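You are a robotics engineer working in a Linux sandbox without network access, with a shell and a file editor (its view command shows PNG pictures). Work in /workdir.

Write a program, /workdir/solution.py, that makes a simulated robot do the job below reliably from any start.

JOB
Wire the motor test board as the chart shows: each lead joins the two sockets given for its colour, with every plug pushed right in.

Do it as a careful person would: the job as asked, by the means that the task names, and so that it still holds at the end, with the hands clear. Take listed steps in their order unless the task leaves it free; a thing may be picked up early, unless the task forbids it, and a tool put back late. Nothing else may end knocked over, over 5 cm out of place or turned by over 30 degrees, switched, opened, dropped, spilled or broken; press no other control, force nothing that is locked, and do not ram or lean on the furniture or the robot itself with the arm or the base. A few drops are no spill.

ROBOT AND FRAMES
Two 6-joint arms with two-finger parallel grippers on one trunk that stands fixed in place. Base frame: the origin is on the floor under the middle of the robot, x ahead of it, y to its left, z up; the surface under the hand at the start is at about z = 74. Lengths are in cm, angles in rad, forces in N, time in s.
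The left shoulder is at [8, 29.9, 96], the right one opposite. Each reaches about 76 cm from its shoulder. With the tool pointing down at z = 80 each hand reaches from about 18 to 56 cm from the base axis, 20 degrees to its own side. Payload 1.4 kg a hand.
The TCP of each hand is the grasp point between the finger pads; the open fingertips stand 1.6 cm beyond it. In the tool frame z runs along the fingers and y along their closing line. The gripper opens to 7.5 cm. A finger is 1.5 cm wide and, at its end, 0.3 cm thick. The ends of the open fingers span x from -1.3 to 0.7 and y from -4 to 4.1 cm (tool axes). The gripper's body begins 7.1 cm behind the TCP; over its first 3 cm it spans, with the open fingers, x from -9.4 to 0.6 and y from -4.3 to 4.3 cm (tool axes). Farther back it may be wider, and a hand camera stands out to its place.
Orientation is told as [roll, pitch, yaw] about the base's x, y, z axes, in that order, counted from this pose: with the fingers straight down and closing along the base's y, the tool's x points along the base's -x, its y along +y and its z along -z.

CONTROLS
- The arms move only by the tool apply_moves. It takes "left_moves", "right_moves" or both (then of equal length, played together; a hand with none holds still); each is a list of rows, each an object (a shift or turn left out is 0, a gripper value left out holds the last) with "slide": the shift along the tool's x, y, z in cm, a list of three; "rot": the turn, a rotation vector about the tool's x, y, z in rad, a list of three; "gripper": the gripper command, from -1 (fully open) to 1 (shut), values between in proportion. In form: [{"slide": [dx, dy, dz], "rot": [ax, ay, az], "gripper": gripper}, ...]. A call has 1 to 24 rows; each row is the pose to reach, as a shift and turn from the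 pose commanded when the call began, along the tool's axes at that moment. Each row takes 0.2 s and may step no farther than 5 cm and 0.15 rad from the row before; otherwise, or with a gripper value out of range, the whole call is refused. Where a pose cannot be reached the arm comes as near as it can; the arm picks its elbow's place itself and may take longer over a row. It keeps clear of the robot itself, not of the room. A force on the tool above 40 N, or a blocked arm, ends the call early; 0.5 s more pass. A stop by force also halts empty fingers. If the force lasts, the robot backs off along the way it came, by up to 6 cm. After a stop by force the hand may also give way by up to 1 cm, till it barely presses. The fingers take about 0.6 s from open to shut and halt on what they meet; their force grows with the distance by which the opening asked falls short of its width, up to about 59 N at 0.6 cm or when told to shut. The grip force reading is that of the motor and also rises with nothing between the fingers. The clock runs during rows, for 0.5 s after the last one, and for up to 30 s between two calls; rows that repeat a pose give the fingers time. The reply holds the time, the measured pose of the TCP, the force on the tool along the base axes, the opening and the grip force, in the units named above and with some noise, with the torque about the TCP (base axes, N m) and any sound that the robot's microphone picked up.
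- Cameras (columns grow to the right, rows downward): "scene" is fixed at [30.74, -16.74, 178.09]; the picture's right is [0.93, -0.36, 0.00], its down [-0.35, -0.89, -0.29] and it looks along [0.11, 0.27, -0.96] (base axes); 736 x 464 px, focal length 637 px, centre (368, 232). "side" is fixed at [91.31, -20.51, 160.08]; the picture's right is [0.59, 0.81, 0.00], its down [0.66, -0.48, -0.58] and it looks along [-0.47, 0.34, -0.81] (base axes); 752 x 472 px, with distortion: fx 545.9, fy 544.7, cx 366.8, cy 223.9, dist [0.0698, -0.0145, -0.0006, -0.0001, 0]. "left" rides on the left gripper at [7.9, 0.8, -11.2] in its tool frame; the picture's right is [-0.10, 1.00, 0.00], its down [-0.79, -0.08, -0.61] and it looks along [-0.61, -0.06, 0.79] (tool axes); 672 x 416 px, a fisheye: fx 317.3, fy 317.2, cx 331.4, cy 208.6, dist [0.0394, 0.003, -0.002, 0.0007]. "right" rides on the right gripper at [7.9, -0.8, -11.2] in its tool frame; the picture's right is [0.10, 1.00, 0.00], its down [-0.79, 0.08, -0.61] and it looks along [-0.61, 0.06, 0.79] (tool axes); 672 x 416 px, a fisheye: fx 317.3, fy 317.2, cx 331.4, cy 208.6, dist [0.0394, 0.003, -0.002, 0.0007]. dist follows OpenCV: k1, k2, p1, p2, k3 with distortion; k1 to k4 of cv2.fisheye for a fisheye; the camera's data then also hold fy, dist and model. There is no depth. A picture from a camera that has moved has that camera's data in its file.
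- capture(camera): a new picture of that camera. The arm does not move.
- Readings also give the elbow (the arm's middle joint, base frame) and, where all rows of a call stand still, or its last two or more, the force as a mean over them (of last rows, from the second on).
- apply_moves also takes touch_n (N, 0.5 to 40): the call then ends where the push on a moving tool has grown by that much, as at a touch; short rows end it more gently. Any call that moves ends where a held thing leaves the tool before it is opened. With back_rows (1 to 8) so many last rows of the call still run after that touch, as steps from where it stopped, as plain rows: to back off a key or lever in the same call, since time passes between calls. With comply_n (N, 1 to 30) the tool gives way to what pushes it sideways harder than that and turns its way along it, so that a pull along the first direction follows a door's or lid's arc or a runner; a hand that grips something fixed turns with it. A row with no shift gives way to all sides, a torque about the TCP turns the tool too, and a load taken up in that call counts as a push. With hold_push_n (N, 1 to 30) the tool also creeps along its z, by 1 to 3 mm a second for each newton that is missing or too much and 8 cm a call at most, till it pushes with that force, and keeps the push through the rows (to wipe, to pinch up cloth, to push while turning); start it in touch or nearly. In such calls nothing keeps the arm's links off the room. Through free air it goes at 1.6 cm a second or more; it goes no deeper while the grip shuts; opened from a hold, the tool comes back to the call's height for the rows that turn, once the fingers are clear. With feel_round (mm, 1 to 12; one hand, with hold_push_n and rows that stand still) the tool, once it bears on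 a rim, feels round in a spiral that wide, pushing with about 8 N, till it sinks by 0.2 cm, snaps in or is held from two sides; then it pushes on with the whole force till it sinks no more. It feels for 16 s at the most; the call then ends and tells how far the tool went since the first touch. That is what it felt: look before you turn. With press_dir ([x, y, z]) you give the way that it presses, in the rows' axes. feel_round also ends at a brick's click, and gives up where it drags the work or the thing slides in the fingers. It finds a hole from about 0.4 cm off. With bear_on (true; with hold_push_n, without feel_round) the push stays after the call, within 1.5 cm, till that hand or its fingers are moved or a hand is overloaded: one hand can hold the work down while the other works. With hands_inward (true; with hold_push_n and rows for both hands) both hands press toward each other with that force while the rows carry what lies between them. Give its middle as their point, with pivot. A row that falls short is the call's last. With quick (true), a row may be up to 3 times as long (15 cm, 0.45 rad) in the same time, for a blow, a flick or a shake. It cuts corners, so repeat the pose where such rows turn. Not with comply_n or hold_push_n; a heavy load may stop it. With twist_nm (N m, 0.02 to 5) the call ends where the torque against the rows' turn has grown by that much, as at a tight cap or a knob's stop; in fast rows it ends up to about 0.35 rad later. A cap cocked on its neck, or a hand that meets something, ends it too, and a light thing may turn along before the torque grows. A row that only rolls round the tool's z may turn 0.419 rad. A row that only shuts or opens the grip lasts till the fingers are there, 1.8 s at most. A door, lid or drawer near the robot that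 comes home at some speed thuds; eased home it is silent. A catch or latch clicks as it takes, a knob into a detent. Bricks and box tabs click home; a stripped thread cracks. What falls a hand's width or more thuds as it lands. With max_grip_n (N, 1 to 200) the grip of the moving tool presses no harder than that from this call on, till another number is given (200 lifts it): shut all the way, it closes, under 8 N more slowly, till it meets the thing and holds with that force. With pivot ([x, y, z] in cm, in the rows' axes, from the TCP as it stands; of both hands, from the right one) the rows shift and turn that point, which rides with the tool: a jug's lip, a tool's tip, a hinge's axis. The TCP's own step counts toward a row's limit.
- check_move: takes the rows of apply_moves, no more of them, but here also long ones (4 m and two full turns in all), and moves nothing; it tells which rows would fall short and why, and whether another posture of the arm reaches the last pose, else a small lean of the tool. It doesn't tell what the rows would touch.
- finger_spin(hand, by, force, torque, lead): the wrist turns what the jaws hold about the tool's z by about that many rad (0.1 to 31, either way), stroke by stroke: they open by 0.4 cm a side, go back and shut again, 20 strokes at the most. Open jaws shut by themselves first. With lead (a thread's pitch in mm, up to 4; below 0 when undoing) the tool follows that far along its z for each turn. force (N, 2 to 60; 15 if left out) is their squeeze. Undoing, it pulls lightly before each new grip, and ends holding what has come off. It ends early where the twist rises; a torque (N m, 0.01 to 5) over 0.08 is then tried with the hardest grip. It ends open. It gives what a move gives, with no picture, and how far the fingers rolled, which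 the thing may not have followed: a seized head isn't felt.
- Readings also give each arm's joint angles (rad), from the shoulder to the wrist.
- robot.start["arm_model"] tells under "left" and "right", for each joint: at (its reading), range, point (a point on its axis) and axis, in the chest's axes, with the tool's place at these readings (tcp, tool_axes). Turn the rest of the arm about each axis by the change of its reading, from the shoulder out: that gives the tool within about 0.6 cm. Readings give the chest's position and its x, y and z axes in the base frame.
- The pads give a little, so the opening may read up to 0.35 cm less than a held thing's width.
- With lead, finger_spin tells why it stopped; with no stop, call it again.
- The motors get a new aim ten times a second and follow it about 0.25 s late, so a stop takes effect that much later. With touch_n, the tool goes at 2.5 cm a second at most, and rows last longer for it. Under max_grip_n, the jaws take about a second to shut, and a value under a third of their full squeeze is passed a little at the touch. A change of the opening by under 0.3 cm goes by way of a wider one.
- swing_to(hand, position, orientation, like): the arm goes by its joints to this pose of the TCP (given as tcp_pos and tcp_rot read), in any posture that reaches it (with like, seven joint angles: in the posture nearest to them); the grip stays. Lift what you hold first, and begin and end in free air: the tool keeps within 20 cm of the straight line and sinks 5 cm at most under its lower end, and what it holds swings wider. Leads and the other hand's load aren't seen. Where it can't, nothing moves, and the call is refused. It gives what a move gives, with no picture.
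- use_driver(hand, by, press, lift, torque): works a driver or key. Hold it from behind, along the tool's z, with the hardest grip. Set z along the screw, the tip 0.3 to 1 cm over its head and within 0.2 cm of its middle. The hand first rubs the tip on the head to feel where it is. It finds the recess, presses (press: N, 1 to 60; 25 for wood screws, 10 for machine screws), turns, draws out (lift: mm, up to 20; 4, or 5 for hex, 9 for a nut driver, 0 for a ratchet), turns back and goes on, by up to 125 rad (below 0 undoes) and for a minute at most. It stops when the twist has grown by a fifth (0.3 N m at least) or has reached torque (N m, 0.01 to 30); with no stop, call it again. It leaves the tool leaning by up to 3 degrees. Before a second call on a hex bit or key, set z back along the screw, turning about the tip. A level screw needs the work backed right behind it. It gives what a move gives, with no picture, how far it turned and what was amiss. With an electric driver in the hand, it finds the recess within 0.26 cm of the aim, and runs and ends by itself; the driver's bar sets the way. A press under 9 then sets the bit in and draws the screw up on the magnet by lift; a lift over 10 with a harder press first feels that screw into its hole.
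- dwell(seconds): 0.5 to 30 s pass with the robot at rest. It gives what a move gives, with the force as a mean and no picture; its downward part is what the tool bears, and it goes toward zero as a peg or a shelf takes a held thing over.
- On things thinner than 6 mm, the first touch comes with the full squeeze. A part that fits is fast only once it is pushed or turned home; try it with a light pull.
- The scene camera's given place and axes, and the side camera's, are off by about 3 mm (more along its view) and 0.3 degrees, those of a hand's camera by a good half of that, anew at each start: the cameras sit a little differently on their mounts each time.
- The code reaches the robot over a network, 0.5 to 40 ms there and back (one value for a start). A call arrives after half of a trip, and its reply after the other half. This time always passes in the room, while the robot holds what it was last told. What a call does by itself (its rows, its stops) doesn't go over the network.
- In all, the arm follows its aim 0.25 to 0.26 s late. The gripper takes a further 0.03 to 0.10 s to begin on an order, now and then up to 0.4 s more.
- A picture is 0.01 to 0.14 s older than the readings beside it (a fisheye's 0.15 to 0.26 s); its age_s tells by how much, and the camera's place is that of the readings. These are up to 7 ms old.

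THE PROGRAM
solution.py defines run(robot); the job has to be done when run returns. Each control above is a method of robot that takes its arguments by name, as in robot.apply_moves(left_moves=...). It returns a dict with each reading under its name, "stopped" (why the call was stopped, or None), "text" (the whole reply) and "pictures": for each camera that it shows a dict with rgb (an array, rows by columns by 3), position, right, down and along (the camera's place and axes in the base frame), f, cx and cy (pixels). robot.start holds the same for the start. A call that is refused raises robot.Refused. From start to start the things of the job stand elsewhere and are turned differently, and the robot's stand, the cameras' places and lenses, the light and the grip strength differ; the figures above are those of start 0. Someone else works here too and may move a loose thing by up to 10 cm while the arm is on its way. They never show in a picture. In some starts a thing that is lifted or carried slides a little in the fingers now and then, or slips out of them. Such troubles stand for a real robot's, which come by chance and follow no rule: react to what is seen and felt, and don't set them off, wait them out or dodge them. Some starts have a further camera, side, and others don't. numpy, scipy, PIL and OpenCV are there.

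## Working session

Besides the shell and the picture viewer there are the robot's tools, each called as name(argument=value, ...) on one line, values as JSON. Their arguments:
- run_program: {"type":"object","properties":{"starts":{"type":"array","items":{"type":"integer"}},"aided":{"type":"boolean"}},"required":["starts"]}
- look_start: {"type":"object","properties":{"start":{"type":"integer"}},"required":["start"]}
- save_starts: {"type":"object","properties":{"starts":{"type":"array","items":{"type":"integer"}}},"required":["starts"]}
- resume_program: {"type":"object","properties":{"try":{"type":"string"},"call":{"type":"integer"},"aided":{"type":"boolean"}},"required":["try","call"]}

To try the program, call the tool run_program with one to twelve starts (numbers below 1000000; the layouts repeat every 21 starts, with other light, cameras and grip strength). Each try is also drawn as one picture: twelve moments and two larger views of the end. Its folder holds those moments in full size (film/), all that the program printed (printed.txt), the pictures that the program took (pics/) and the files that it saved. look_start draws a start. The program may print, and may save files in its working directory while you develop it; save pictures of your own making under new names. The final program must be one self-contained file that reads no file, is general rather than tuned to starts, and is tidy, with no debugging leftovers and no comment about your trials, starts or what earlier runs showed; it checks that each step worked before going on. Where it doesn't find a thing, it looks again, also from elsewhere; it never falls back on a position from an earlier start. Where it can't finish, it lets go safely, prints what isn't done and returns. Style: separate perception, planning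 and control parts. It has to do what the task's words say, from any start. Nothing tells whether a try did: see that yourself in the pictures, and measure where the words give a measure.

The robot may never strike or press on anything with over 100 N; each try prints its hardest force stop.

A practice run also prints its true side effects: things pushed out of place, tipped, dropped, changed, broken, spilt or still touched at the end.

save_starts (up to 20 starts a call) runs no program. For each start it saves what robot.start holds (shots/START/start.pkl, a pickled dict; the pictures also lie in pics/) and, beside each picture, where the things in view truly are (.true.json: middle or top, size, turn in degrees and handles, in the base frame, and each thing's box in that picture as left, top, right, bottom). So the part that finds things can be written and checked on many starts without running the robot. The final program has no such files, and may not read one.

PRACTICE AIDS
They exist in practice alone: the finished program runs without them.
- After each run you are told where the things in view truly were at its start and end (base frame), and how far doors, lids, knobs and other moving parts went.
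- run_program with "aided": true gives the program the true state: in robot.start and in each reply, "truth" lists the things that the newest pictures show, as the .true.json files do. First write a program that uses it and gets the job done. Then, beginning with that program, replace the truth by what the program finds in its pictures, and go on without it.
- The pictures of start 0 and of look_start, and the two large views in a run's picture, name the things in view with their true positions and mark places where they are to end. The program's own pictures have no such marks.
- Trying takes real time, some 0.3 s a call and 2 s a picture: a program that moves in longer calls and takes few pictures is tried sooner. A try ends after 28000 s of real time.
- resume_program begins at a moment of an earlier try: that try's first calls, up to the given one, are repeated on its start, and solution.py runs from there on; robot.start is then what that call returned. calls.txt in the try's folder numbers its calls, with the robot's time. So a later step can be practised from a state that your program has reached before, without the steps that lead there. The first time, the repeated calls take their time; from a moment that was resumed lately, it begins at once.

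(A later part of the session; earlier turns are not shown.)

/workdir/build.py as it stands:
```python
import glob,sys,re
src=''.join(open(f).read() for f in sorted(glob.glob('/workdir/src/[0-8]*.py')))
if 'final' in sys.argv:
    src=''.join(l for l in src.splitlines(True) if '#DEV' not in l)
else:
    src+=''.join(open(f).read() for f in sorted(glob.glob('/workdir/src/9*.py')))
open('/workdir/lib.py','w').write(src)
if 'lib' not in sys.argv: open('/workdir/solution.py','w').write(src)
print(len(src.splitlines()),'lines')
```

run_program(starts=[2108,2130,2154,2176,2198,2220,2242,2264,2286,2308,2330,2338])

```text
start 2108: the program ran to its end; ended at 593 s after 407 calls; force stops 0; side effects: none; picture: runs/033_start2108/film.png
truly, at the start (base frame, cm): blue test lead middle [19.0, 8.5, 74.3]; blue plug middle [18.2, 27.5, 74.6], turned -86.0 degrees; blue plug middle [19.6, -10.5, 74.6], turned -146.0 degrees; red test lead middle [23.3, 5.9, 74.3]; red plug middle [23.7, 24.9, 74.6], turned -3.0 degrees; red plug middle [22.8, -13.0, 74.6], turned -164.0 degrees; black test lead middle [28.9, 10.9, 74.4]; black plug middle [27.5, 29.8, 74.6], turned 8.0 degrees; black plug middle [32.2, -7.7, 74.6], turned 108.0 degrees; yellow test lead middle [30.6, 1.4, 74.3]; yellow plug middle [33.3, 20.2, 74.6], turned 81.0 degrees; yellow plug middle [27.8, -17.3, 74.6], turned 147.0 degrees; green test lead middle [33.1, 10.1, 74.3]; green plug middle [31.0, 29.0, 74.6], turned 71.0 degrees; green plug middle [35.0, -8.8, 74.6], turned -42.0 degrees; toggle switch middle [50.5, 6.5, 79.3], turned to -18.0 degrees (shut -18.0, open 18.0)
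truly, at the end (base frame, cm): blue test lead middle [45.5, -8.0, 89.1]; blue plug middle [44.5, -1.0, 79.1], turned 180.0 degrees; blue plug middle [44.5, -14.8, 79.1], turned 0.0 degrees; red test lead middle [45.4, 22.9, 89.3]; red plug middle [44.5, 27.8, 79.1], turned 179.0 degrees; red plug middle [44.5, 18.2, 79.1], turned 10.0 degrees; black test lead middle [45.5, 3.7, 88.3]; black plug middle [44.5, 14.0, 79.1], turned 178.0 degrees; black plug middle [44.5, -5.2, 79.1], turned 0.0 degrees; yellow test lead middle [45.6, 16.0, 88.9]; yellow plug middle [44.5, 23.6, 79.1], turned -180.0 degrees; yellow plug middle [44.5, 8.6, 79.1], turned 0.0 degrees; green test lead middle [45.5, -3.2, 88.9]; green plug middle [44.5, 4.4, 79.1], turned 180.0 degrees; green plug middle [44.5, -10.6, 79.1], turned 0.0 degrees; toggle switch middle [50.5, 6.5, 79.3], turned to -18.0 degrees (shut -18.0, open 18.0)
truly, parts that move: toggle switch turns from -18 (shut) to 18 (open) degrees: -18 at the start, -18 to -18 on the way, -18 at the end; brown mailer left inner wall turns from 90 (shut) to 0 (open) degrees: 0 at the start, 0 to 0 on the way, 0 at the end
Chart: red joins FUSE IN and BATTERY +
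Chart: yellow joins FUSE OUT and SWITCH IN
Chart: green joins SWITCH OUT and METER +
Chart: blue joins MOTOR + and METER -
Chart: black joins BATTERY - and MOTOR -
Setback: the left hand has no room to take the blue plug
All five leads are wired.

start 2130: the program ran to its end; ended at 709 s after 493 calls; force stops 0; side effects: none; picture: runs/033_start2130/film.png
truly, at the start (base frame, cm): blue test lead middle [31.0, -11.0, 74.3]; blue plug middle [31.7, 8.0, 74.6], turned -160.0 degrees; blue plug middle [29.9, -30.0, 74.6], turned -173.0 degrees; red test lead middle [26.3, -0.9, 74.3]; red plug middle [22.9, 17.8, 74.6], turned -47.0 degrees; red plug middle [28.3, -19.8, 74.6], turned -139.0 degrees; black test lead middle [37.1, -9.0, 74.3]; black plug middle [33.0, 9.5, 74.6], turned -72.0 degrees; black plug middle [39.2, -27.9, 74.6], turned -94.0 degrees; yellow test lead middle [35.7, 6.6, 74.4]; yellow plug middle [34.1, 25.5, 74.6], turned -64.0 degrees; yellow plug middle [35.8, -12.4, 74.6], turned 80.0 degrees; green test lead middle [43.2, 0.2, 74.3]; green plug middle [43.1, 19.2, 74.6], turned -62.0 degrees; green plug middle [43.1, -18.8, 74.6], turned -92.0 degrees; toggle switch middle [55.5, 1.5, 79.3], turned to -18.0 degrees (shut -18.0, open 18.0)
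truly, at the end (base frame, cm): blue test lead middle [50.9, -13.1, 89.0]; blue plug middle [49.5, -6.0, 79.1], turned 179.0 degrees; blue plug middle [49.5, -19.8, 79.1], turned 0.0 degrees; red test lead middle [51.2, 17.7, 89.2]; red plug middle [49.5, 22.8, 79.1], turned 179.0 degrees; red plug middle [49.5, 13.2, 79.1], turned 10.0 degrees; black test lead middle [50.1, -1.4, 88.3]; black plug middle [49.5, 9.0, 79.1], turned 179.0 degrees; black plug middle [49.5, -10.2, 79.1], turned 1.0 degrees; yellow test lead middle [51.6, 10.8, 88.6]; yellow plug middle [49.5, 18.6, 79.1], turned 179.0 degrees; yellow plug middle [49.5, 3.6, 79.1], turned 1.0 degrees; green test lead middle [51.1, -8.5, 88.8]; green plug middle [49.5, -0.6, 79.1], turned 180.0 degrees; green plug middle [49.5, -15.6, 79.1], turned 0.0 degrees; toggle switch middle [55.5, 1.5, 79.3], turned to -18.0 degrees (shut -18.0, open 18.0)
truly, parts that move: toggle switch turns from -18 (shut) to 18 (open) degrees: -18 at the start, -18 to -18 on the way, -18 at the end; brown mailer left inner wall turns from 90 (shut) to 0 (open) degrees: 0 at the start, 0 to 0 on the way, 0 at the end
Chart: red joins FUSE IN and BATTERY +
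Chart: yellow joins FUSE OUT and SWITCH IN
Chart: green joins SWITCH OUT and METER +
Chart: blue joins MOTOR + and METER -
Chart: black joins BATTERY - and MOTOR -
The black plug didn't snap into BATTERY -.
The black plug didn't snap into BATTERY -.
The black plug didn't snap into BATTERY -.
Setback: the black plug won't go into BATTERY -
All five leads are wired.

start 2154: the program ran to its end; ended at 524 s after 372 calls; force stops 0; side effects: none; picture: runs/033_start2154/film.png
truly, at the start (base frame, cm): blue test lead middle [22.5, 3.9, 74.3]; blue plug middle [21.9, 22.8, 74.6], turned 61.0 degrees; blue plug middle [22.6, -15.1, 74.6], turned 88.0 degrees; red test lead middle [20.8, 11.8, 74.3]; red plug middle [18.9, 30.7, 74.6], turned -80.0 degrees; red plug middle [23.7, -6.9, 74.6], turned 104.0 degrees; black test lead middle [28.6, 8.2, 74.3]; black plug middle [27.8, 27.2, 74.6], turned -60.0 degrees; black plug middle [29.2, -10.8, 74.6], turned -90.0 degrees; yellow test lead middle [32.9, 8.2, 74.3]; yellow plug middle [33.1, 27.2, 74.6], turned 18.0 degrees; yellow plug middle [32.4, -10.8, 74.6], turned 167.0 degrees; green test lead middle [36.2, 7.6, 74.3]; green plug middle [36.4, 26.6, 74.6], turned -63.0 degrees; green plug middle [35.9, -11.4, 74.6], turned -93.0 degrees; toggle switch middle [50.5, 11.5, 79.3], turned to -18.0 degrees (shut -18.0, open 18.0)
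truly, at the end (base frame, cm): blue test lead middle [46.1, -3.1, 89.0]; blue plug middle [44.5, 4.0, 79.1], turned 180.0 degrees; blue plug middle [44.5, -9.8, 79.1], turned -1.0 degrees; red test lead middle [45.9, 28.0, 89.2]; red plug middle [44.5, 32.8, 79.1], turned 180.0 degrees; red plug middle [44.5, 23.2, 79.1], turned 29.0 degrees; black test lead middle [45.6, 9.2, 88.4]; black plug middle [44.5, 19.0, 79.1], turned 180.0 degrees; black plug middle [44.5, -0.2, 79.1], turned 0.0 degrees; yellow test lead middle [46.5, 21.1, 88.7]; yellow plug middle [44.5, 28.6, 79.1], turned 179.0 degrees; yellow plug middle [44.5, 13.6, 79.1], turned 10.0 degrees; green test lead middle [46.1, 1.7, 88.8]; green plug middle [44.5, 9.4, 79.1], turned 179.0 degrees; green plug middle [44.5, -5.6, 79.1], turned -1.0 degrees; toggle switch middle [50.5, 11.5, 79.3], turned to -18.0 degrees (shut -18.0, open 18.0)
truly, parts that move: toggle switch turns from -18 (shut) to 18 (open) degrees: -18 at the start, -18 to -18 on the way, -18 at the end; brown mailer left inner wall turns from 90 (shut) to 0 (open) degrees: 0 at the start, 0 to 0 on the way, 0 at the end
Chart: red joins FUSE IN and BATTERY +
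Chart: yellow joins FUSE OUT and SWITCH IN
Chart: green joins SWITCH OUT and METER +
Chart: blue joins MOTOR + and METER -
Chart: black joins BATTERY - and MOTOR -
All five leads are wired.

start 2176: the program ran to its end; ended at 554 s after 384 calls; force stops 0; side effects: none; picture: runs/033_start2176/film.png
truly, at the start (base frame, cm): blue test lead middle [27.4, -12.1, 74.4]; blue plug middle [31.4, 6.5, 74.6], turned -56.0 degrees; blue plug middle [22.7, -30.4, 74.6], turned 164.0 degrees; red test lead middle [27.4, -15.3, 74.4]; red plug middle [22.9, 3.1, 74.6], turned 9.0 degrees; red plug middle [31.7, -33.8, 74.6], turned -166.0 degrees; black test lead middle [27.9, -3.5, 74.4]; black plug middle [27.5, 15.4, 74.6], turned -29.0 degrees; black plug middle [27.6, -22.3, 74.7], turned 83.0 degrees; yellow test lead middle [33.4, 0.9, 74.3]; yellow plug middle [33.6, 19.9, 74.6], turned 22.0 degrees; yellow plug middle [32.9, -18.1, 74.6], turned 165.0 degrees; green test lead middle [37.6, -3.7, 74.3]; green plug middle [37.1, 15.3, 74.6], turned -61.0 degrees; green plug middle [37.9, -22.7, 74.6], turned -91.0 degrees; toggle switch middle [50.5, -3.5, 79.3], turned to -18.0 degrees (shut -18.0, open 18.0)
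truly, at the end (base frame, cm): blue test lead middle [44.9, -18.5, 89.2]; blue plug middle [44.5, -11.0, 79.1], turned 170.0 degrees; blue plug middle [44.5, -24.8, 79.1], turned 0.0 degrees; red test lead middle [45.5, 12.2, 89.3]; red plug middle [44.5, 17.8, 79.1], turned 180.0 degrees; red plug middle [44.5, 8.2, 79.1], turned 0.0 degrees; black test lead middle [44.7, -5.7, 88.5]; black plug middle [44.5, 4.0, 79.1], turned 180.0 degrees; black plug middle [44.5, -15.2, 79.1], turned 0.0 degrees; yellow test lead middle [45.8, 6.0, 88.9]; yellow plug middle [44.5, 13.6, 79.1], turned 179.0 degrees; yellow plug middle [44.5, -1.4, 79.1], turned 0.0 degrees; green test lead middle [45.4, -13.3, 89.0]; green plug middle [44.5, -5.6, 79.1], turned 180.0 degrees; green plug middle [44.5, -20.6, 79.1], turned 0.0 degrees; toggle switch middle [50.5, -3.5, 79.3], turned to -18.0 degrees (shut -18.0, open 18.0)
truly, parts that move: toggle switch turns from -18 (shut) to 18 (open) degrees: -18 at the start, -18 to -18 on the way, -18 at the end; brown mailer left inner wall turns from 90 (shut) to 0 (open) degrees: 0 at the start, 0 to 0 on the way, 0 at the end
Chart: red joins FUSE IN and BATTERY +
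Chart: yellow joins FUSE OUT and SWITCH IN
Chart: green joins SWITCH OUT and METER +
Chart: blue joins MOTOR + and METER -
Chart: black joins BATTERY - and MOTOR -
All five leads are wired.

start 2198: the program ran to its end; ended at 537 s after 379 calls; force stops 0; side effects: none; picture: runs/033_start2198/film.png
truly, at the start (base frame, cm): blue test lead middle [29.8, -9.0, 74.3]; blue plug middle [27.7, 9.9, 74.6], turned -82.0 degrees; blue plug middle [31.8, -27.9, 74.6], turned -142.0 degrees; red test lead middle [35.2, -15.8, 74.3]; red plug middle [33.2, 3.1, 74.6], turned 3.0 degrees; red plug middle [37.0, -34.7, 74.6], turned -155.0 degrees; black test lead middle [36.8, -2.4, 74.3]; black plug middle [36.5, 16.6, 74.6], turned -61.0 degrees; black plug middle [36.9, -21.4, 74.6], turned -91.0 degrees; yellow test lead middle [40.6, 0.1, 74.3]; yellow plug middle [39.6, 19.1, 74.6], turned 22.0 degrees; yellow plug middle [41.3, -18.9, 74.6], turned 171.0 degrees; green test lead middle [44.7, -0.1, 74.3]; green plug middle [44.8, 18.9, 74.6], turned -62.0 degrees; green plug middle [44.4, -19.1, 74.6], turned -93.0 degrees; brown mailer left inner wall middle [41.3, -43.1, 74.1], turned to 0.0 degrees (shut 90.0, open 0.0)
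truly, at the end (base frame, cm): blue test lead middle [56.3, -18.3, 88.9]; blue plug middle [54.5, -11.0, 79.1], turned 180.0 degrees; blue plug middle [54.5, -24.8, 79.1], turned -1.0 degrees; red test lead middle [55.4, 12.1, 89.3]; red plug middle [54.5, 17.8, 79.1], turned -180.0 degrees; red plug middle [54.5, 8.2, 79.1], turned 0.0 degrees; black test lead middle [55.8, -5.7, 88.4]; black plug middle [54.5, 4.0, 79.1], turned 180.0 degrees; black plug middle [54.5, -15.2, 79.1], turned 0.0 degrees; yellow test lead middle [55.8, 6.0, 88.9]; yellow plug middle [54.5, 13.6, 79.1], turned 179.0 degrees; yellow plug middle [54.5, -1.4, 79.1], turned 0.0 degrees; green test lead middle [57.6, -13.2, 88.1]; green plug middle [54.5, -5.6, 79.1], turned 180.0 degrees; green plug middle [54.5, -20.6, 79.1], turned 0.0 degrees; toggle switch middle [60.5, -3.5, 79.3], turned to -18.0 degrees (shut -18.0, open 18.0)
truly, parts that move: brown mailer left inner wall turns from 90 (shut) to 0 (open) degrees: 0 at the start, 0 to 0 on the way, 0 at the end; toggle switch turns from -18 (shut) to 18 (open) degrees: -18 at the start, -18 to -18 on the way, -18 at the end
Chart: red joins FUSE IN and BATTERY +
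Chart: yellow joins FUSE OUT and SWITCH IN
Chart: green joins SWITCH OUT and METER +
Chart: blue joins MOTOR + and METER -
Chart: black joins BATTERY - and MOTOR -
All five leads are wired.

start 2220: the program ran to its end; ended at 543 s after 375 calls; force stops 0; side effects: none; picture: runs/033_start2220/film.png
truly, at the start (base frame, cm): blue test lead middle [30.7, -13.8, 74.3]; blue plug middle [30.2, 5.1, 74.6], turned -87.0 degrees; blue plug middle [30.9, -32.8, 74.6], turned -147.0 degrees; red test lead middle [34.7, -3.3, 74.3]; red plug middle [35.6, 15.7, 74.6], turned -5.0 degrees; red plug middle [33.5, -22.3, 74.6], turned -165.0 degrees; black test lead middle [38.5, -17.8, 74.3]; black plug middle [38.0, 1.2, 74.6], turned -61.0 degrees; black plug middle [38.7, -36.8, 74.6], turned -91.0 degrees; yellow test lead middle [45.2, -16.1, 74.3]; yellow plug middle [43.6, 2.7, 74.6], turned 152.0 degrees; yellow plug middle [48.7, -34.7, 74.6], turned 141.0 degrees; green test lead middle [47.1, -6.4, 74.3]; green plug middle [47.8, 12.6, 74.6], turned -176.0 degrees; green plug middle [46.1, -25.3, 74.6], turned 88.0 degrees; brown mailer left inner wall middle [41.3, -48.1, 74.1], turned to 0.0 degrees (shut 90.0, open 0.0)
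truly, at the end (base frame, cm): blue test lead middle [56.0, -23.2, 88.9]; blue plug middle [54.5, -16.0, 79.1], turned 179.0 degrees; blue plug middle [54.5, -29.8, 79.1], turned -1.0 degrees; red test lead middle [55.9, 7.7, 89.2]; red plug middle [54.5, 12.8, 79.1], turned 180.0 degrees; red plug middle [54.5, 3.2, 79.1], turned 0.0 degrees; black test lead middle [55.2, -11.0, 88.4]; black plug middle [54.5, -1.0, 79.1], turned 179.0 degrees; black plug middle [54.5, -20.2, 79.1], turned 0.0 degrees; yellow test lead middle [55.9, 0.7, 88.9]; yellow plug middle [54.5, 8.6, 79.1], turned 179.0 degrees; yellow plug middle [54.5, -6.4, 79.1], turned 0.0 degrees; green test lead middle [55.9, -18.9, 88.7]; green plug middle [54.5, -10.6, 79.1], turned 179.0 degrees; green plug middle [54.5, -25.6, 79.1], turned 1.0 degrees; toggle switch middle [60.5, -8.5, 79.3], turned to -18.0 degrees (shut -18.0, open 18.0)
truly, parts that move: brown mailer left inner wall turns from 90 (shut) to 0 (open) degrees: 0 at the start, 0 to 0 on the way, 0 at the end; toggle switch turns from -18 (shut) to 18 (open) degrees: -18 at the start, -18 to -18 on the way, -18 at the end
Chart: red joins FUSE IN and BATTERY +
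Chart: yellow joins FUSE OUT and SWITCH IN
Chart: green joins SWITCH OUT and METER +
Chart: blue joins MOTOR + and METER -
Chart: black joins BATTERY - and MOTOR -
All five leads are wired.

start 2242: the program ran to its end; ended at 523 s after 373 calls; force stops 0; side effects: none; picture: runs/033_start2242/film.png
truly, at the start (base frame, cm): blue test lead middle [30.2, 0.6, 74.3]; blue plug middle [26.2, 19.1, 74.6], turned -167.0 degrees; blue plug middle [34.1, -18.0, 74.6], turned 128.0 degrees; red test lead middle [32.0, 12.9, 74.3]; red plug middle [30.9, 31.8, 74.6], turned -4.0 degrees; red plug middle [29.7, -5.6, 74.6], turned 72.0 degrees; black test lead middle [34.0, 11.5, 74.3]; black plug middle [34.0, 30.5, 74.6], turned -43.0 degrees; black plug middle [33.6, -7.5, 74.6], turned -85.0 degrees; yellow test lead middle [38.3, 11.2, 74.3]; yellow plug middle [38.3, 30.2, 74.6], turned 19.0 degrees; yellow plug middle [38.2, -7.8, 74.6], turned 168.0 degrees; green test lead middle [42.6, 14.4, 74.3]; green plug middle [42.2, 33.4, 74.6], turned -61.0 degrees; green plug middle [42.8, -4.6, 74.6], turned -91.0 degrees; brown mailer left front ear middle [27.3, -35.9, 74.1], turned to -0.0 degrees (shut 90.0, open 0.0)
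truly, at the end (base frame, cm): blue test lead middle [51.1, -3.0, 89.0]; blue plug middle [49.5, 4.0, 79.1], turned 180.0 degrees; blue plug middle [49.5, -9.8, 79.1], turned -1.0 degrees; red test lead middle [50.9, 27.9, 89.2]; red plug middle [49.5, 32.8, 79.1], turned 179.0 degrees; red plug middle [49.5, 23.2, 79.1], turned 22.0 degrees; black test lead middle [51.2, 9.3, 88.3]; black plug middle [49.5, 19.0, 79.1], turned 180.0 degrees; black plug middle [49.5, -0.2, 79.1], turned 0.0 degrees; yellow test lead middle [51.4, 21.0, 88.8]; yellow plug middle [49.5, 28.6, 79.1], turned 179.0 degrees; yellow plug middle [49.5, 13.6, 79.1], turned 10.0 degrees; green test lead middle [51.2, 1.4, 88.7]; green plug middle [49.5, 9.4, 79.1], turned 179.0 degrees; green plug middle [49.5, -5.6, 79.1], turned 1.0 degrees; toggle switch middle [55.5, 11.5, 79.3], turned to -18.0 degrees (shut -18.0, open 18.0)
truly, parts that move: brown mailer left front ear turns from 90 (shut) to 0 (open) degrees: -0 at the start, -0 to -0 on the way, -0 at the end; brown mailer left inner wall turns from 90 (shut) to 0 (open) degrees: 0 at the start, 0 to 0 on the way, 0 at the end; toggle switch turns from -18 (shut) to 18 (open) degrees: -18 at the start, -18 to -18 on the way, -18 at the end
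Chart: red joins FUSE IN and BATTERY +
Chart: yellow joins FUSE OUT and SWITCH IN
Chart: green joins SWITCH OUT and METER +
Chart: blue joins MOTOR + and METER -
Chart: black joins BATTERY - and MOTOR -
All five leads are wired.

start 2264: the program ran to its end; ended at 543 s after 385 calls; force stops 0; side effects: none; picture: runs/033_start2264/film.png
truly, at the start (base frame, cm): blue test lead middle [29.7, 4.3, 74.3]; blue plug middle [30.4, 23.3, 74.6], turned -90.0 degrees; blue plug middle [28.8, -14.7, 74.6], turned -150.0 degrees; red test lead middle [35.1, 1.8, 74.3]; red plug middle [34.9, 20.8, 74.6], turned -3.0 degrees; red plug middle [34.9, -17.2, 74.6], turned -160.0 degrees; black test lead middle [36.9, -6.3, 74.3]; black plug middle [38.2, 12.6, 74.6], turned -66.0 degrees; black plug middle [35.4, -25.3, 74.6], turned -96.0 degrees; yellow test lead middle [42.9, -4.3, 74.3]; yellow plug middle [42.4, 14.7, 74.6], turned 20.0 degrees; yellow plug middle [43.1, -23.3, 74.6], turned 169.0 degrees; green test lead middle [46.4, -1.6, 74.3]; green plug middle [46.4, 17.4, 74.6], turned -62.0 degrees; green plug middle [46.1, -20.6, 74.6], turned -92.0 degrees; toggle switch middle [60.5, 1.5, 79.3], turned to -18.0 degrees (shut -18.0, open 18.0)
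truly, at the end (base frame, cm): blue test lead middle [56.1, -13.2, 89.0]; blue plug middle [54.5, -6.0, 79.1], turned 180.0 degrees; blue plug middle [54.5, -19.8, 79.1], turned -1.0 degrees; red test lead middle [56.1, 17.5, 89.2]; red plug middle [54.5, 22.8, 79.1], turned 180.0 degrees; red plug middle [54.5, 13.2, 79.1], turned 0.0 degrees; black test lead middle [55.7, -0.8, 88.4]; black plug middle [54.5, 9.0, 79.1], turned 180.0 degrees; black plug middle [54.5, -10.2, 79.1], turned -1.0 degrees; yellow test lead middle [56.4, 10.9, 88.8]; yellow plug middle [54.5, 18.6, 79.1], turned 180.0 degrees; yellow plug middle [54.5, 3.6, 79.1], turned 0.0 degrees; green test lead middle [57.3, -8.2, 88.4]; green plug middle [54.5, -0.6, 79.1], turned 179.0 degrees; green plug middle [54.5, -15.6, 79.1], turned -1.0 degrees; toggle switch middle [60.5, 1.5, 79.3], turned to -18.0 degrees (shut -18.0, open 18.0)
truly, parts that move: toggle switch turns from -18 (shut) to 18 (open) degrees: -18 at the start, -18 to -18 on the way, -18 at the end; brown mailer left inner wall turns from 90 (shut) to 0 (open) degrees: 0 at the start, 0 to 0 on the way, 0 at the end
Chart: red joins FUSE IN and BATTERY +
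Chart: yellow joins FUSE OUT and SWITCH IN
Chart: green joins SWITCH OUT and METER +
Chart: blue joins MOTOR + and METER -
Chart: black joins BATTERY - and MOTOR -
All five leads are wired.

start 2286: the program ran to its end; ended at 532 s after 370 calls; force stops 0; side effects: none; picture: runs/033_start2286/film.png
truly, at the start (base frame, cm): blue test lead middle [28.5, -0.5, 74.3]; blue plug middle [27.2, 18.5, 74.6], turned -74.0 degrees; blue plug middle [29.6, -19.5, 74.6], turned -112.0 degrees; red test lead middle [25.3, 7.7, 74.3]; red plug middle [27.3, 26.6, 74.6], turned -80.0 degrees; red plug middle [23.4, -11.2, 74.6], turned -123.0 degrees; black test lead middle [36.3, -3.8, 74.3]; black plug middle [34.2, 15.0, 74.6], turned 166.0 degrees; black plug middle [37.5, -22.7, 74.6], turned -124.0 degrees; yellow test lead middle [36.9, 4.5, 74.4]; yellow plug middle [36.9, 23.4, 74.6], turned 73.0 degrees; yellow plug middle [35.4, -14.4, 74.6], turned 50.0 degrees; green test lead middle [41.1, 6.2, 74.3]; green plug middle [40.7, 25.2, 74.6], turned -61.0 degrees; green plug middle [41.3, -12.8, 74.6], turned -91.0 degrees; toggle switch middle [55.5, 6.5, 79.3], turned to -18.0 degrees (shut -18.0, open 18.0)
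truly, at the end (base frame, cm): blue test lead middle [50.9, -8.1, 89.0]; blue plug middle [49.5, -1.0, 79.1], turned -180.0 degrees; blue plug middle [49.5, -14.8, 79.1], turned -1.0 degrees; red test lead middle [51.0, 22.8, 89.2]; red plug middle [49.5, 27.8, 79.1], turned 179.0 degrees; red plug middle [49.5, 18.2, 79.1], turned 10.0 degrees; black test lead middle [51.0, 4.3, 88.3]; black plug middle [49.5, 14.0, 79.1], turned 180.0 degrees; black plug middle [49.5, -5.2, 79.1], turned 0.0 degrees; yellow test lead middle [51.3, 16.0, 88.8]; yellow plug middle [49.5, 23.6, 79.1], turned 180.0 degrees; yellow plug middle [49.5, 8.6, 79.1], turned 0.0 degrees; green test lead middle [52.8, -3.2, 88.1]; green plug middle [49.5, 4.4, 79.1], turned 180.0 degrees; green plug middle [49.5, -10.6, 79.1], turned 0.0 degrees; toggle switch middle [55.5, 6.5, 79.3], turned to -18.0 degrees (shut -18.0, open 18.0)
truly, parts that move: toggle switch turns from -18 (shut) to 18 (open) degrees: -18 at the start, -18 to -18 on the way, -18 at the end; brown mailer left inner wall turns from 90 (shut) to 0 (open) degrees: 0 at the start, 0 to 0 on the way, 0 at the end
Chart: red joins FUSE IN and BATTERY +
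Chart: yellow joins FUSE OUT and SWITCH IN
Chart: green joins SWITCH OUT and METER +
Chart: blue joins MOTOR + and METER -
Chart: black joins BATTERY - and MOTOR -
All five leads are wired.

start 2308: the program ran to its end; ended at 518 s after 360 calls; force stops 0; side effects: none; picture: runs/033_start2308/film.png
truly, at the start (base frame, cm): blue test lead middle [24.4, 5.0, 74.3]; blue plug middle [24.0, 24.0, 74.6], turned -87.0 degrees; blue plug middle [24.6, -14.0, 74.6], turned -147.0 degrees; red test lead middle [28.1, 5.3, 74.3]; red plug middle [27.2, 24.3, 74.6], turned 1.0 degrees; red plug middle [28.8, -13.6, 74.6], turned -160.0 degrees; black test lead middle [31.6, 6.1, 74.3]; black plug middle [31.0, 25.1, 74.6], turned -60.0 degrees; black plug middle [32.0, -12.9, 74.6], turned -90.0 degrees; yellow test lead middle [35.2, 6.4, 74.3]; yellow plug middle [34.4, 25.4, 74.6], turned 22.0 degrees; yellow plug middle [35.8, -12.6, 74.6], turned 171.0 degrees; green test lead middle [41.7, -2.0, 74.3]; green plug middle [40.8, 17.0, 74.6], turned -59.0 degrees; green plug middle [42.5, -21.0, 74.6], turned -89.0 degrees; toggle switch middle [55.5, 1.5, 79.3], turned to -18.0 degrees (shut -18.0, open 18.0)
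truly, at the end (base frame, cm): blue test lead middle [51.1, -13.2, 89.0]; blue plug middle [49.5, -6.0, 79.1], turned -180.0 degrees; blue plug middle [49.5, -19.8, 79.1], turned 0.0 degrees; red test lead middle [50.8, 17.7, 89.2]; red plug middle [49.5, 22.8, 79.1], turned 180.0 degrees; red plug middle [49.5, 13.2, 79.1], turned 1.0 degrees; black test lead middle [50.8, -0.8, 88.4]; black plug middle [49.5, 9.0, 79.1], turned 180.0 degrees; black plug middle [49.5, -10.2, 79.1], turned 0.0 degrees; yellow test lead middle [51.2, 11.0, 88.8]; yellow plug middle [49.5, 18.6, 79.1], turned 179.0 degrees; yellow plug middle [49.5, 3.6, 79.1], turned 0.0 degrees; green test lead middle [52.5, -8.2, 88.2]; green plug middle [49.5, -0.6, 79.1], turned 180.0 degrees; green plug middle [49.5, -15.6, 79.1], turned 0.0 degrees; toggle switch middle [55.5, 1.5, 79.3], turned to -18.0 degrees (shut -18.0, open 18.0)
truly, parts that move: toggle switch turns from -18 (shut) to 18 (open) degrees: -18 at the start, -18 to -18 on the way, -18 at the end; brown mailer left inner wall turns from 90 (shut) to 0 (open) degrees: 0 at the start, 0 to 0 on the way, 0 at the end
Chart: red joins FUSE IN and BATTERY +
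Chart: yellow joins FUSE OUT and SWITCH IN
Chart: green joins SWITCH OUT and METER +
Chart: blue joins MOTOR + and METER -
Chart: black joins BATTERY - and MOTOR -
All five leads are wired.

start 2330: the program ran to its end; ended at 552 s after 381 calls; force stops 0; side effects: none; picture: runs/033_start2330/film.png
truly, at the start (base frame, cm): blue test lead middle [20.8, -1.2, 74.3]; blue plug middle [23.0, 17.6, 74.6], turned 129.0 degrees; blue plug middle [19.9, -20.0, 74.6], turned 35.0 degrees; red test lead middle [26.2, 6.8, 74.3]; red plug middle [25.6, 25.7, 74.6], turned -14.0 degrees; red plug middle [23.6, -11.8, 74.6], turned -120.0 degrees; black test lead middle [29.8, 7.7, 74.3]; black plug middle [30.0, 26.7, 74.6], turned -63.0 degrees; black plug middle [29.4, -11.3, 74.6], turned -93.0 degrees; yellow test lead middle [32.1, -0.1, 74.3]; yellow plug middle [32.7, 18.9, 74.6], turned 13.0 degrees; yellow plug middle [31.2, -19.1, 74.6], turned 169.0 degrees; green test lead middle [38.9, -0.2, 74.3]; green plug middle [37.4, 18.8, 74.6], turned -58.0 degrees; green plug middle [40.2, -19.1, 74.6], turned -88.0 degrees; toggle switch middle [50.5, 11.5, 79.3], turned to -18.0 degrees (shut -18.0, open 18.0)
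truly, at the end (base frame, cm): blue test lead middle [45.9, -3.1, 89.0]; blue plug middle [44.5, 4.0, 79.1], turned 179.0 degrees; blue plug middle [44.5, -9.8, 79.1], turned 1.0 degrees; red test lead middle [46.0, 28.1, 89.2]; red plug middle [44.5, 32.8, 79.1], turned 178.0 degrees; red plug middle [44.5, 23.2, 79.1], turned 30.0 degrees; black test lead middle [46.1, 9.5, 88.4]; black plug middle [44.5, 19.0, 79.1], turned 180.0 degrees; black plug middle [44.5, -0.2, 79.1], turned 0.0 degrees; yellow test lead middle [46.5, 21.1, 88.7]; yellow plug middle [44.5, 28.6, 79.1], turned 179.0 degrees; yellow plug middle [44.5, 13.6, 79.1], turned 11.0 degrees; green test lead middle [46.0, 1.3, 88.8]; green plug middle [44.5, 9.4, 79.1], turned 180.0 degrees; green plug middle [44.5, -5.6, 79.1], turned 0.0 degrees; toggle switch middle [50.5, 11.5, 79.3], turned to -18.0 degrees (shut -18.0, open 18.0)
truly, parts that move: toggle switch turns from -18 (shut) to 18 (open) degrees: -18 at the start, -18 to -18 on the way, -18 at the end; brown mailer left inner wall turns from 90 (shut) to 0 (open) degrees: 0 at the start, 0 to 0 on the way, 0 at the end
Chart: red joins FUSE IN and BATTERY +
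Chart: yellow joins FUSE OUT and SWITCH IN
Chart: green joins SWITCH OUT and METER +
Chart: blue joins MOTOR + and METER -
Chart: black joins BATTERY - and MOTOR -
All five leads are wired.

start 2338: the program ran to its end; ended at 545 s after 385 calls; force stops 0; side effects: none; picture: runs/033_start2338/film.png
truly, at the start (base frame, cm): blue test lead middle [25.5, 4.4, 74.3]; blue plug middle [24.1, 23.4, 74.6], turned -89.0 degrees; blue plug middle [26.7, -14.6, 74.6], turned -98.0 degrees; red test lead middle [30.6, -4.3, 74.4]; red plug middle [33.5, 14.4, 74.6], turned 49.0 degrees; red plug middle [30.4, -23.0, 74.6], turned 27.0 degrees; black test lead middle [29.8, 9.9, 74.3]; black plug middle [27.5, 28.8, 74.6], turned -83.0 degrees; black plug middle [33.6, -8.7, 74.6], turned -66.0 degrees; yellow test lead middle [35.9, -0.9, 74.3]; yellow plug middle [35.6, 18.1, 74.6], turned 23.0 degrees; yellow plug middle [35.9, -19.9, 74.6], turned 167.0 degrees; green test lead middle [40.7, 6.7, 74.3]; green plug middle [41.7, 25.7, 74.6], turned -65.0 degrees; green plug middle [39.5, -12.3, 74.6], turned -95.0 degrees; toggle switch middle [55.5, 6.5, 79.3], turned to -18.0 degrees (shut -18.0, open 18.0)
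truly, at the end (base frame, cm): blue test lead middle [50.8, -8.1, 89.1]; blue plug middle [49.5, -1.0, 79.1], turned 179.0 degrees; blue plug middle [49.5, -14.8, 79.1], turned 0.0 degrees; red test lead middle [51.4, 22.7, 89.1]; red plug middle [49.5, 27.8, 79.1], turned 180.0 degrees; red plug middle [49.5, 18.2, 79.1], turned 10.0 degrees; black test lead middle [50.5, 4.2, 88.4]; black plug middle [49.5, 14.0, 79.1], turned 179.0 degrees; black plug middle [49.5, -5.2, 79.1], turned 0.0 degrees; yellow test lead middle [51.5, 16.0, 88.7]; yellow plug middle [49.5, 23.6, 79.1], turned -179.0 degrees; yellow plug middle [49.5, 8.6, 79.1], turned 0.0 degrees; green test lead middle [51.1, -3.3, 88.8]; green plug middle [49.5, 4.4, 79.1], turned 179.0 degrees; green plug middle [49.5, -10.6, 79.1], turned -1.0 degrees; toggle switch middle [55.5, 6.5, 79.3], turned to -18.0 degrees (shut -18.0, open 18.0)
truly, parts that move: toggle switch turns from -18 (shut) to 18 (open) degrees: -18 at the start, -18 to -18 on the way, -18 at the end; brown mailer left inner wall turns from 90 (shut) to 0 (open) degrees: 0 at the start, 0 to 0 on the way, 0 at the end
Chart: red joins FUSE IN and BATTERY +
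Chart: yellow joins FUSE OUT and SWITCH IN
Chart: green joins SWITCH OUT and METER +
Chart: blue joins MOTOR + and METER -
Chart: black joins BATTERY - and MOTOR -
All five leads are wired.
```

```bash
cd /workdir; md5sum solution.py old/final_v2.py; ls runs/033_start2130 runs/033_start2130/pics | head -20; ls runs/033_start2130/pics | wc -l; sed -n 1,8p runs/033_start2130/calls.txt | cut -c1-200; grep -n capture runs/033_start2130/calls.txt | awk '{printf "%s ", $0; if (NR%4==0) print ""}' | cut -c1-220 | sed -n 1,45p
```

```text
d338e85a4fc1b15d1ece847c75cbffa0  solution.py
d338e85a4fc1b15d1ece847c75cbffa0  old/final_v2.py
runs/033_start2130:
calls.txt
film
film.png
pics
printed.txt
solution.py

runs/033_start2130/pics:
000_left.json
000_left.png
000_right.json
000_right.png
000_scene.json
000_scene.png
000_side.json
000_side.png
005_left.json
005_left.png
006_right.json
196
1 0.8 s swing_to
2 1.5 s swing_to
3 5.0 s apply_moves
4 5.0 s capture
5 5.4 s capture
6 5.8 s capture
7 7.6 s apply_moves
8 7.6 s capture
4:4 5.0 s capture 5:5 5.4 s capture 6:6 5.8 s capture 8:8 7.6 s capture 
9:9 7.8 s capture 11:11 10.2 s capture 12:12 10.6 s capture 14:14 19.9 s capture 
22:22 31.4 s capture 28:28 41.4 s capture 29:29 41.7 s capture 32:32 46.3 s capture 
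34:34 47.6 s capture 53:53 78.6 s capture 54:54 78.9 s capture 57:57 83.9 s capture 
60:60 86.0 s capture 78:78 113.3 s capture 79:79 113.5 s capture 81:81 115.9 s capture 
82:82 116.3 s capture 84:84 124.7 s capture 91:91 134.6 s capture 97:97 144.2 s capture 
98:98 144.6 s capture 101:101 149.3 s capture 103:103 150.6 s capture 121:121 180.7 s capture 
122:122 181.2 s capture 125:125 186.0 s capture 127:127 187.3 s capture 145:145 213.3 s capture 
146:146 213.6 s capture 148:148 216.0 s capture 149:149 216.3 s capture 151:151 224.0 s capture 
158:158 235.0 s capture 160:160 238.9 s capture 166:166 248.5 s capture 167:167 248.9 s capture 
170:170 253.5 s capture 172:172 254.8 s capture 202:202 296.5 s capture 203:203 296.9 s capture 
206:206 301.4 s capture 209:209 303.6 s capture 239:239 344.5 s capture 240:240 344.9 s capture 
243:243 349.5 s capture 246:246 351.8 s capture 281:281 406.1 s capture 282:282 406.3 s capture 
284:284 408.7 s capture 285:285 409.1 s capture 287:287 416.6 s capture 295:295 427.5 s capture 
301:301 436.6 s capture 302:302 436.9 s capture 305:305 441.6 s capture 307:307 442.8 s capture 
327:327 475.2 s capture 328:328 475.5 s capture 331:331 480.3 s capture 333:333 481.7 s capture 
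354:354 511.9 s capture 355:355 512.1 s capture 357:357 514.6 s capture 358:358 514.9 s capture 
360:360 521.9 s capture 367:367 532.2 s capture 373:373 542.5 s capture 374:374 542.9 s capture 
377:377 547.6 s capture 379:379 548.8 s capture 398:398 579.5 s capture 399:399 579.7 s capture 
402:402 584.1 s capture 405:405 586.3 s capture 422:422 609.7 s capture 423:423 609.9 s capture 
425:425 612.2 s capture 426:426 612.5 s capture 428:428 617.7 s capture 435:435 627.7 s capture 
441:441 636.4 s capture 442:442 636.7 s capture 445:445 641.2 s capture 447:447 642.6 s capture 
466:466 674.4 s capture 467:467 674.6 s capture 470:470 679.1 s capture 472:472 680.3 s capture 
492:492 708.7 s capture 493:493 708.9 s capture 
```

View /workdir/runs/033_start2130/film.png

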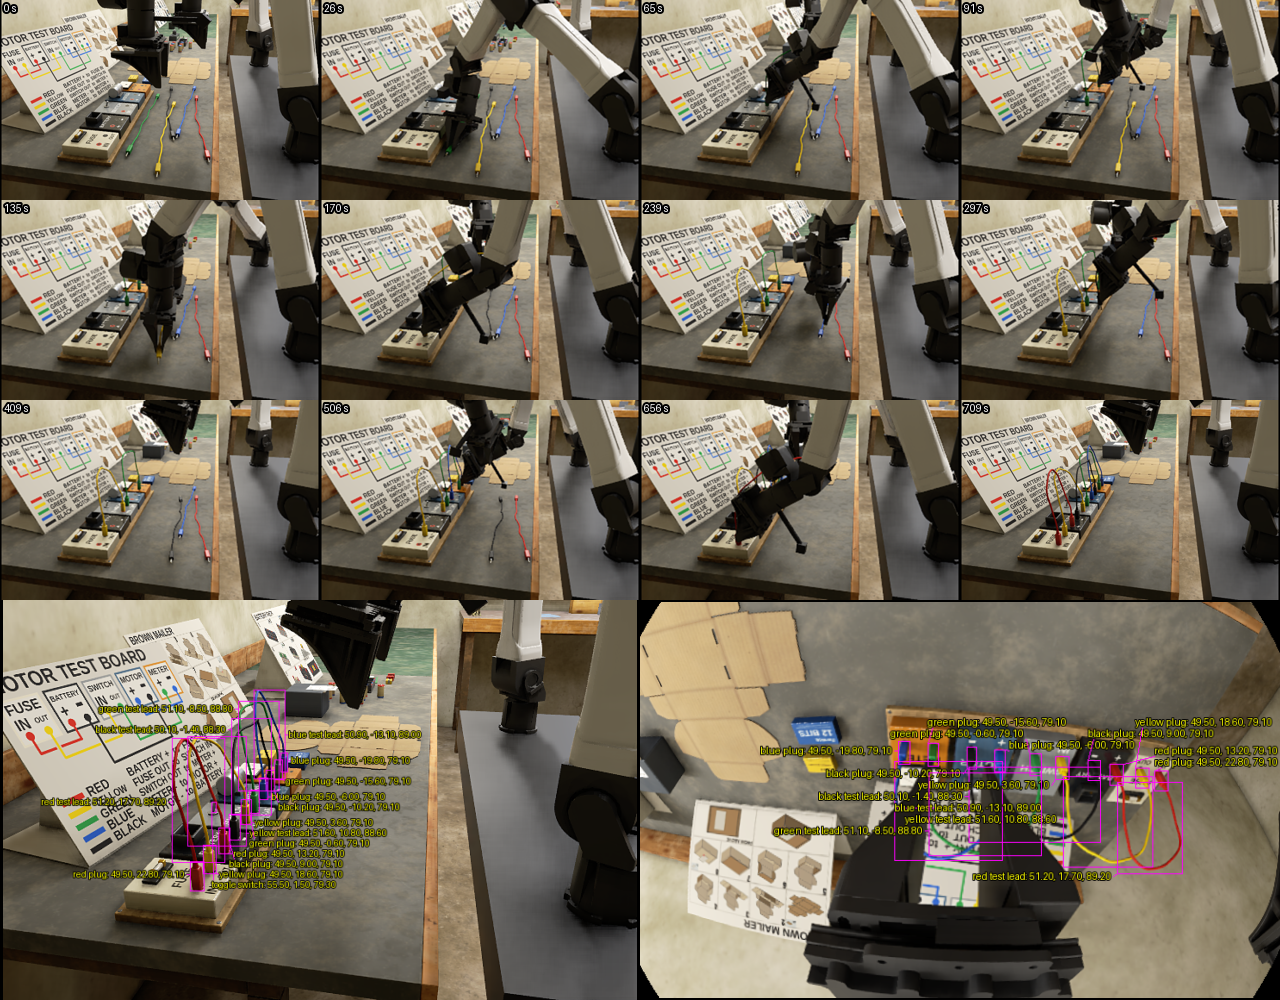

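```bash
cd /workdir; ls runs/033_start2130/pics/*.png | xargs -n1 basename | sed -n 36,52p | tr '\n' ' '; python3 - <<'E'
import glob,os,cv2,numpy as np
d='/workdir/runs/033_start2130'
caps=[int(l.split()[0]) for l in open(d+'/calls.txt') if 'capture' in l]
files=[f for f in sorted(glob.glob(d+'/pics/*.png'),key=lambda f:int(os.path.basename(f).split('_')[0])) if not os.path.basename(f).startswith('000')]
fn=dict(zip(caps,files[-len(caps):] if len(files)>len(caps) else files)); print(len(caps),len(files))
ims=[]
for n in (158,160,166,167,172,373,374,379):
    im=cv2.imread(fn[n])[110:330,226:446]; im=cv2.resize((255*(im/255)**.65).astype(np.uint8),None,fx=1.8,fy=1.8,interpolation=cv2.INTER_CUBIC)
    cv2.putText(im,f'{n} {os.path.basename(fn[n])}',(5,20),0,.6,(0,255,255),2); ims.append(im)
cv2.imwrite('/workdir/v/a.png',np.vstack([np.hstack(ims[:4]),np.hstack(ims[4:])]))
E
```

```text
172_left.png 173_right.png 175_left.png 176_right.png 178_left.png 186_right.png 189_right.png 195_left.png 196_right.png 200_left.png 202_left.png 235_left.png 236_right.png 239_left.png 242_left.png 274_left.png 275_right.png 94 94
```

View /workdir/v/a.png

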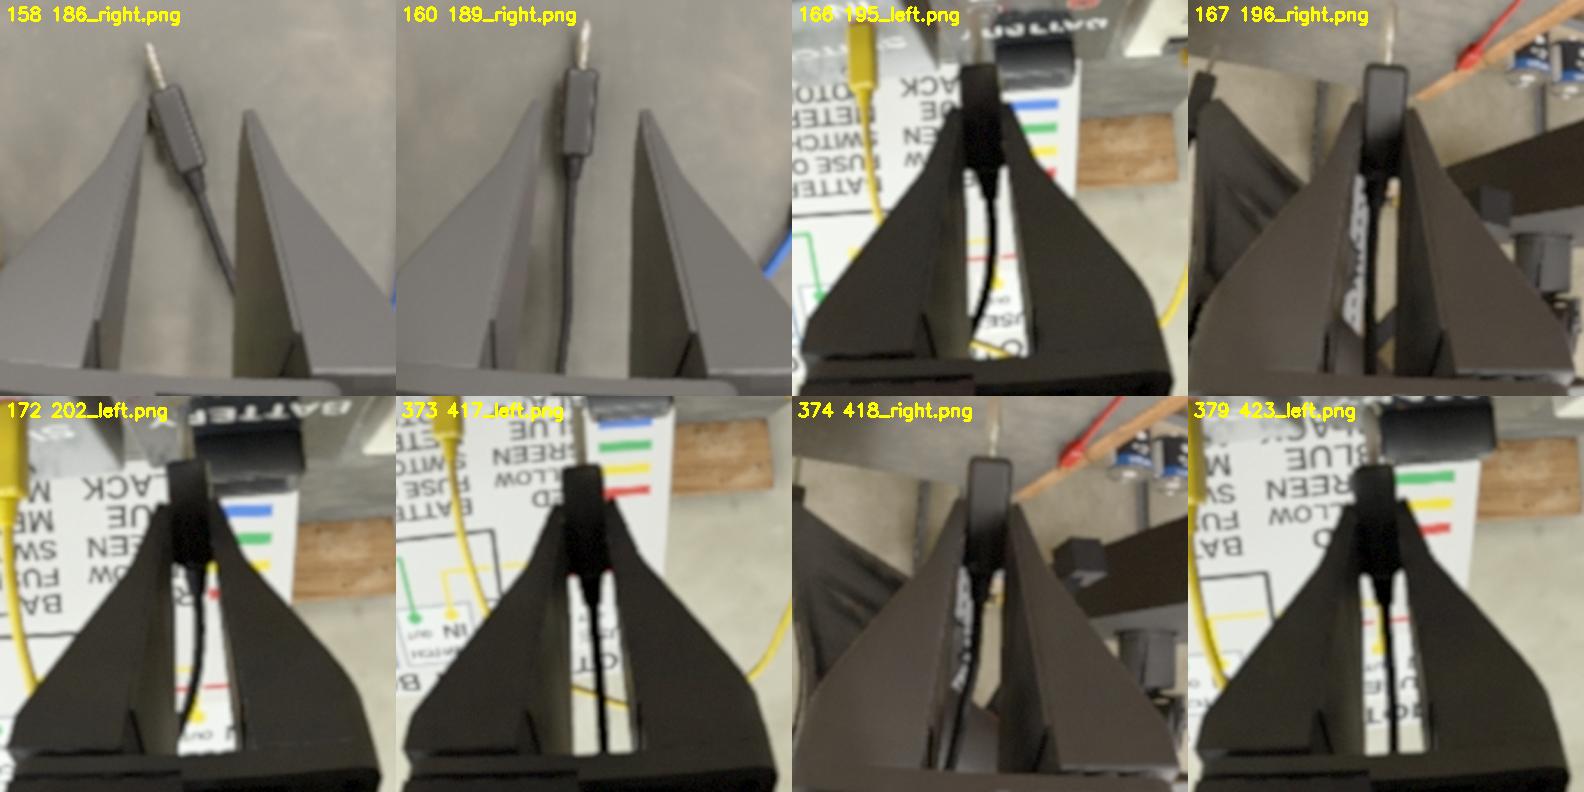

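```bash
cd /workdir; echo '{"limit":1600}' > opt.json; python3 build.py
```

```text
2289 lines
```

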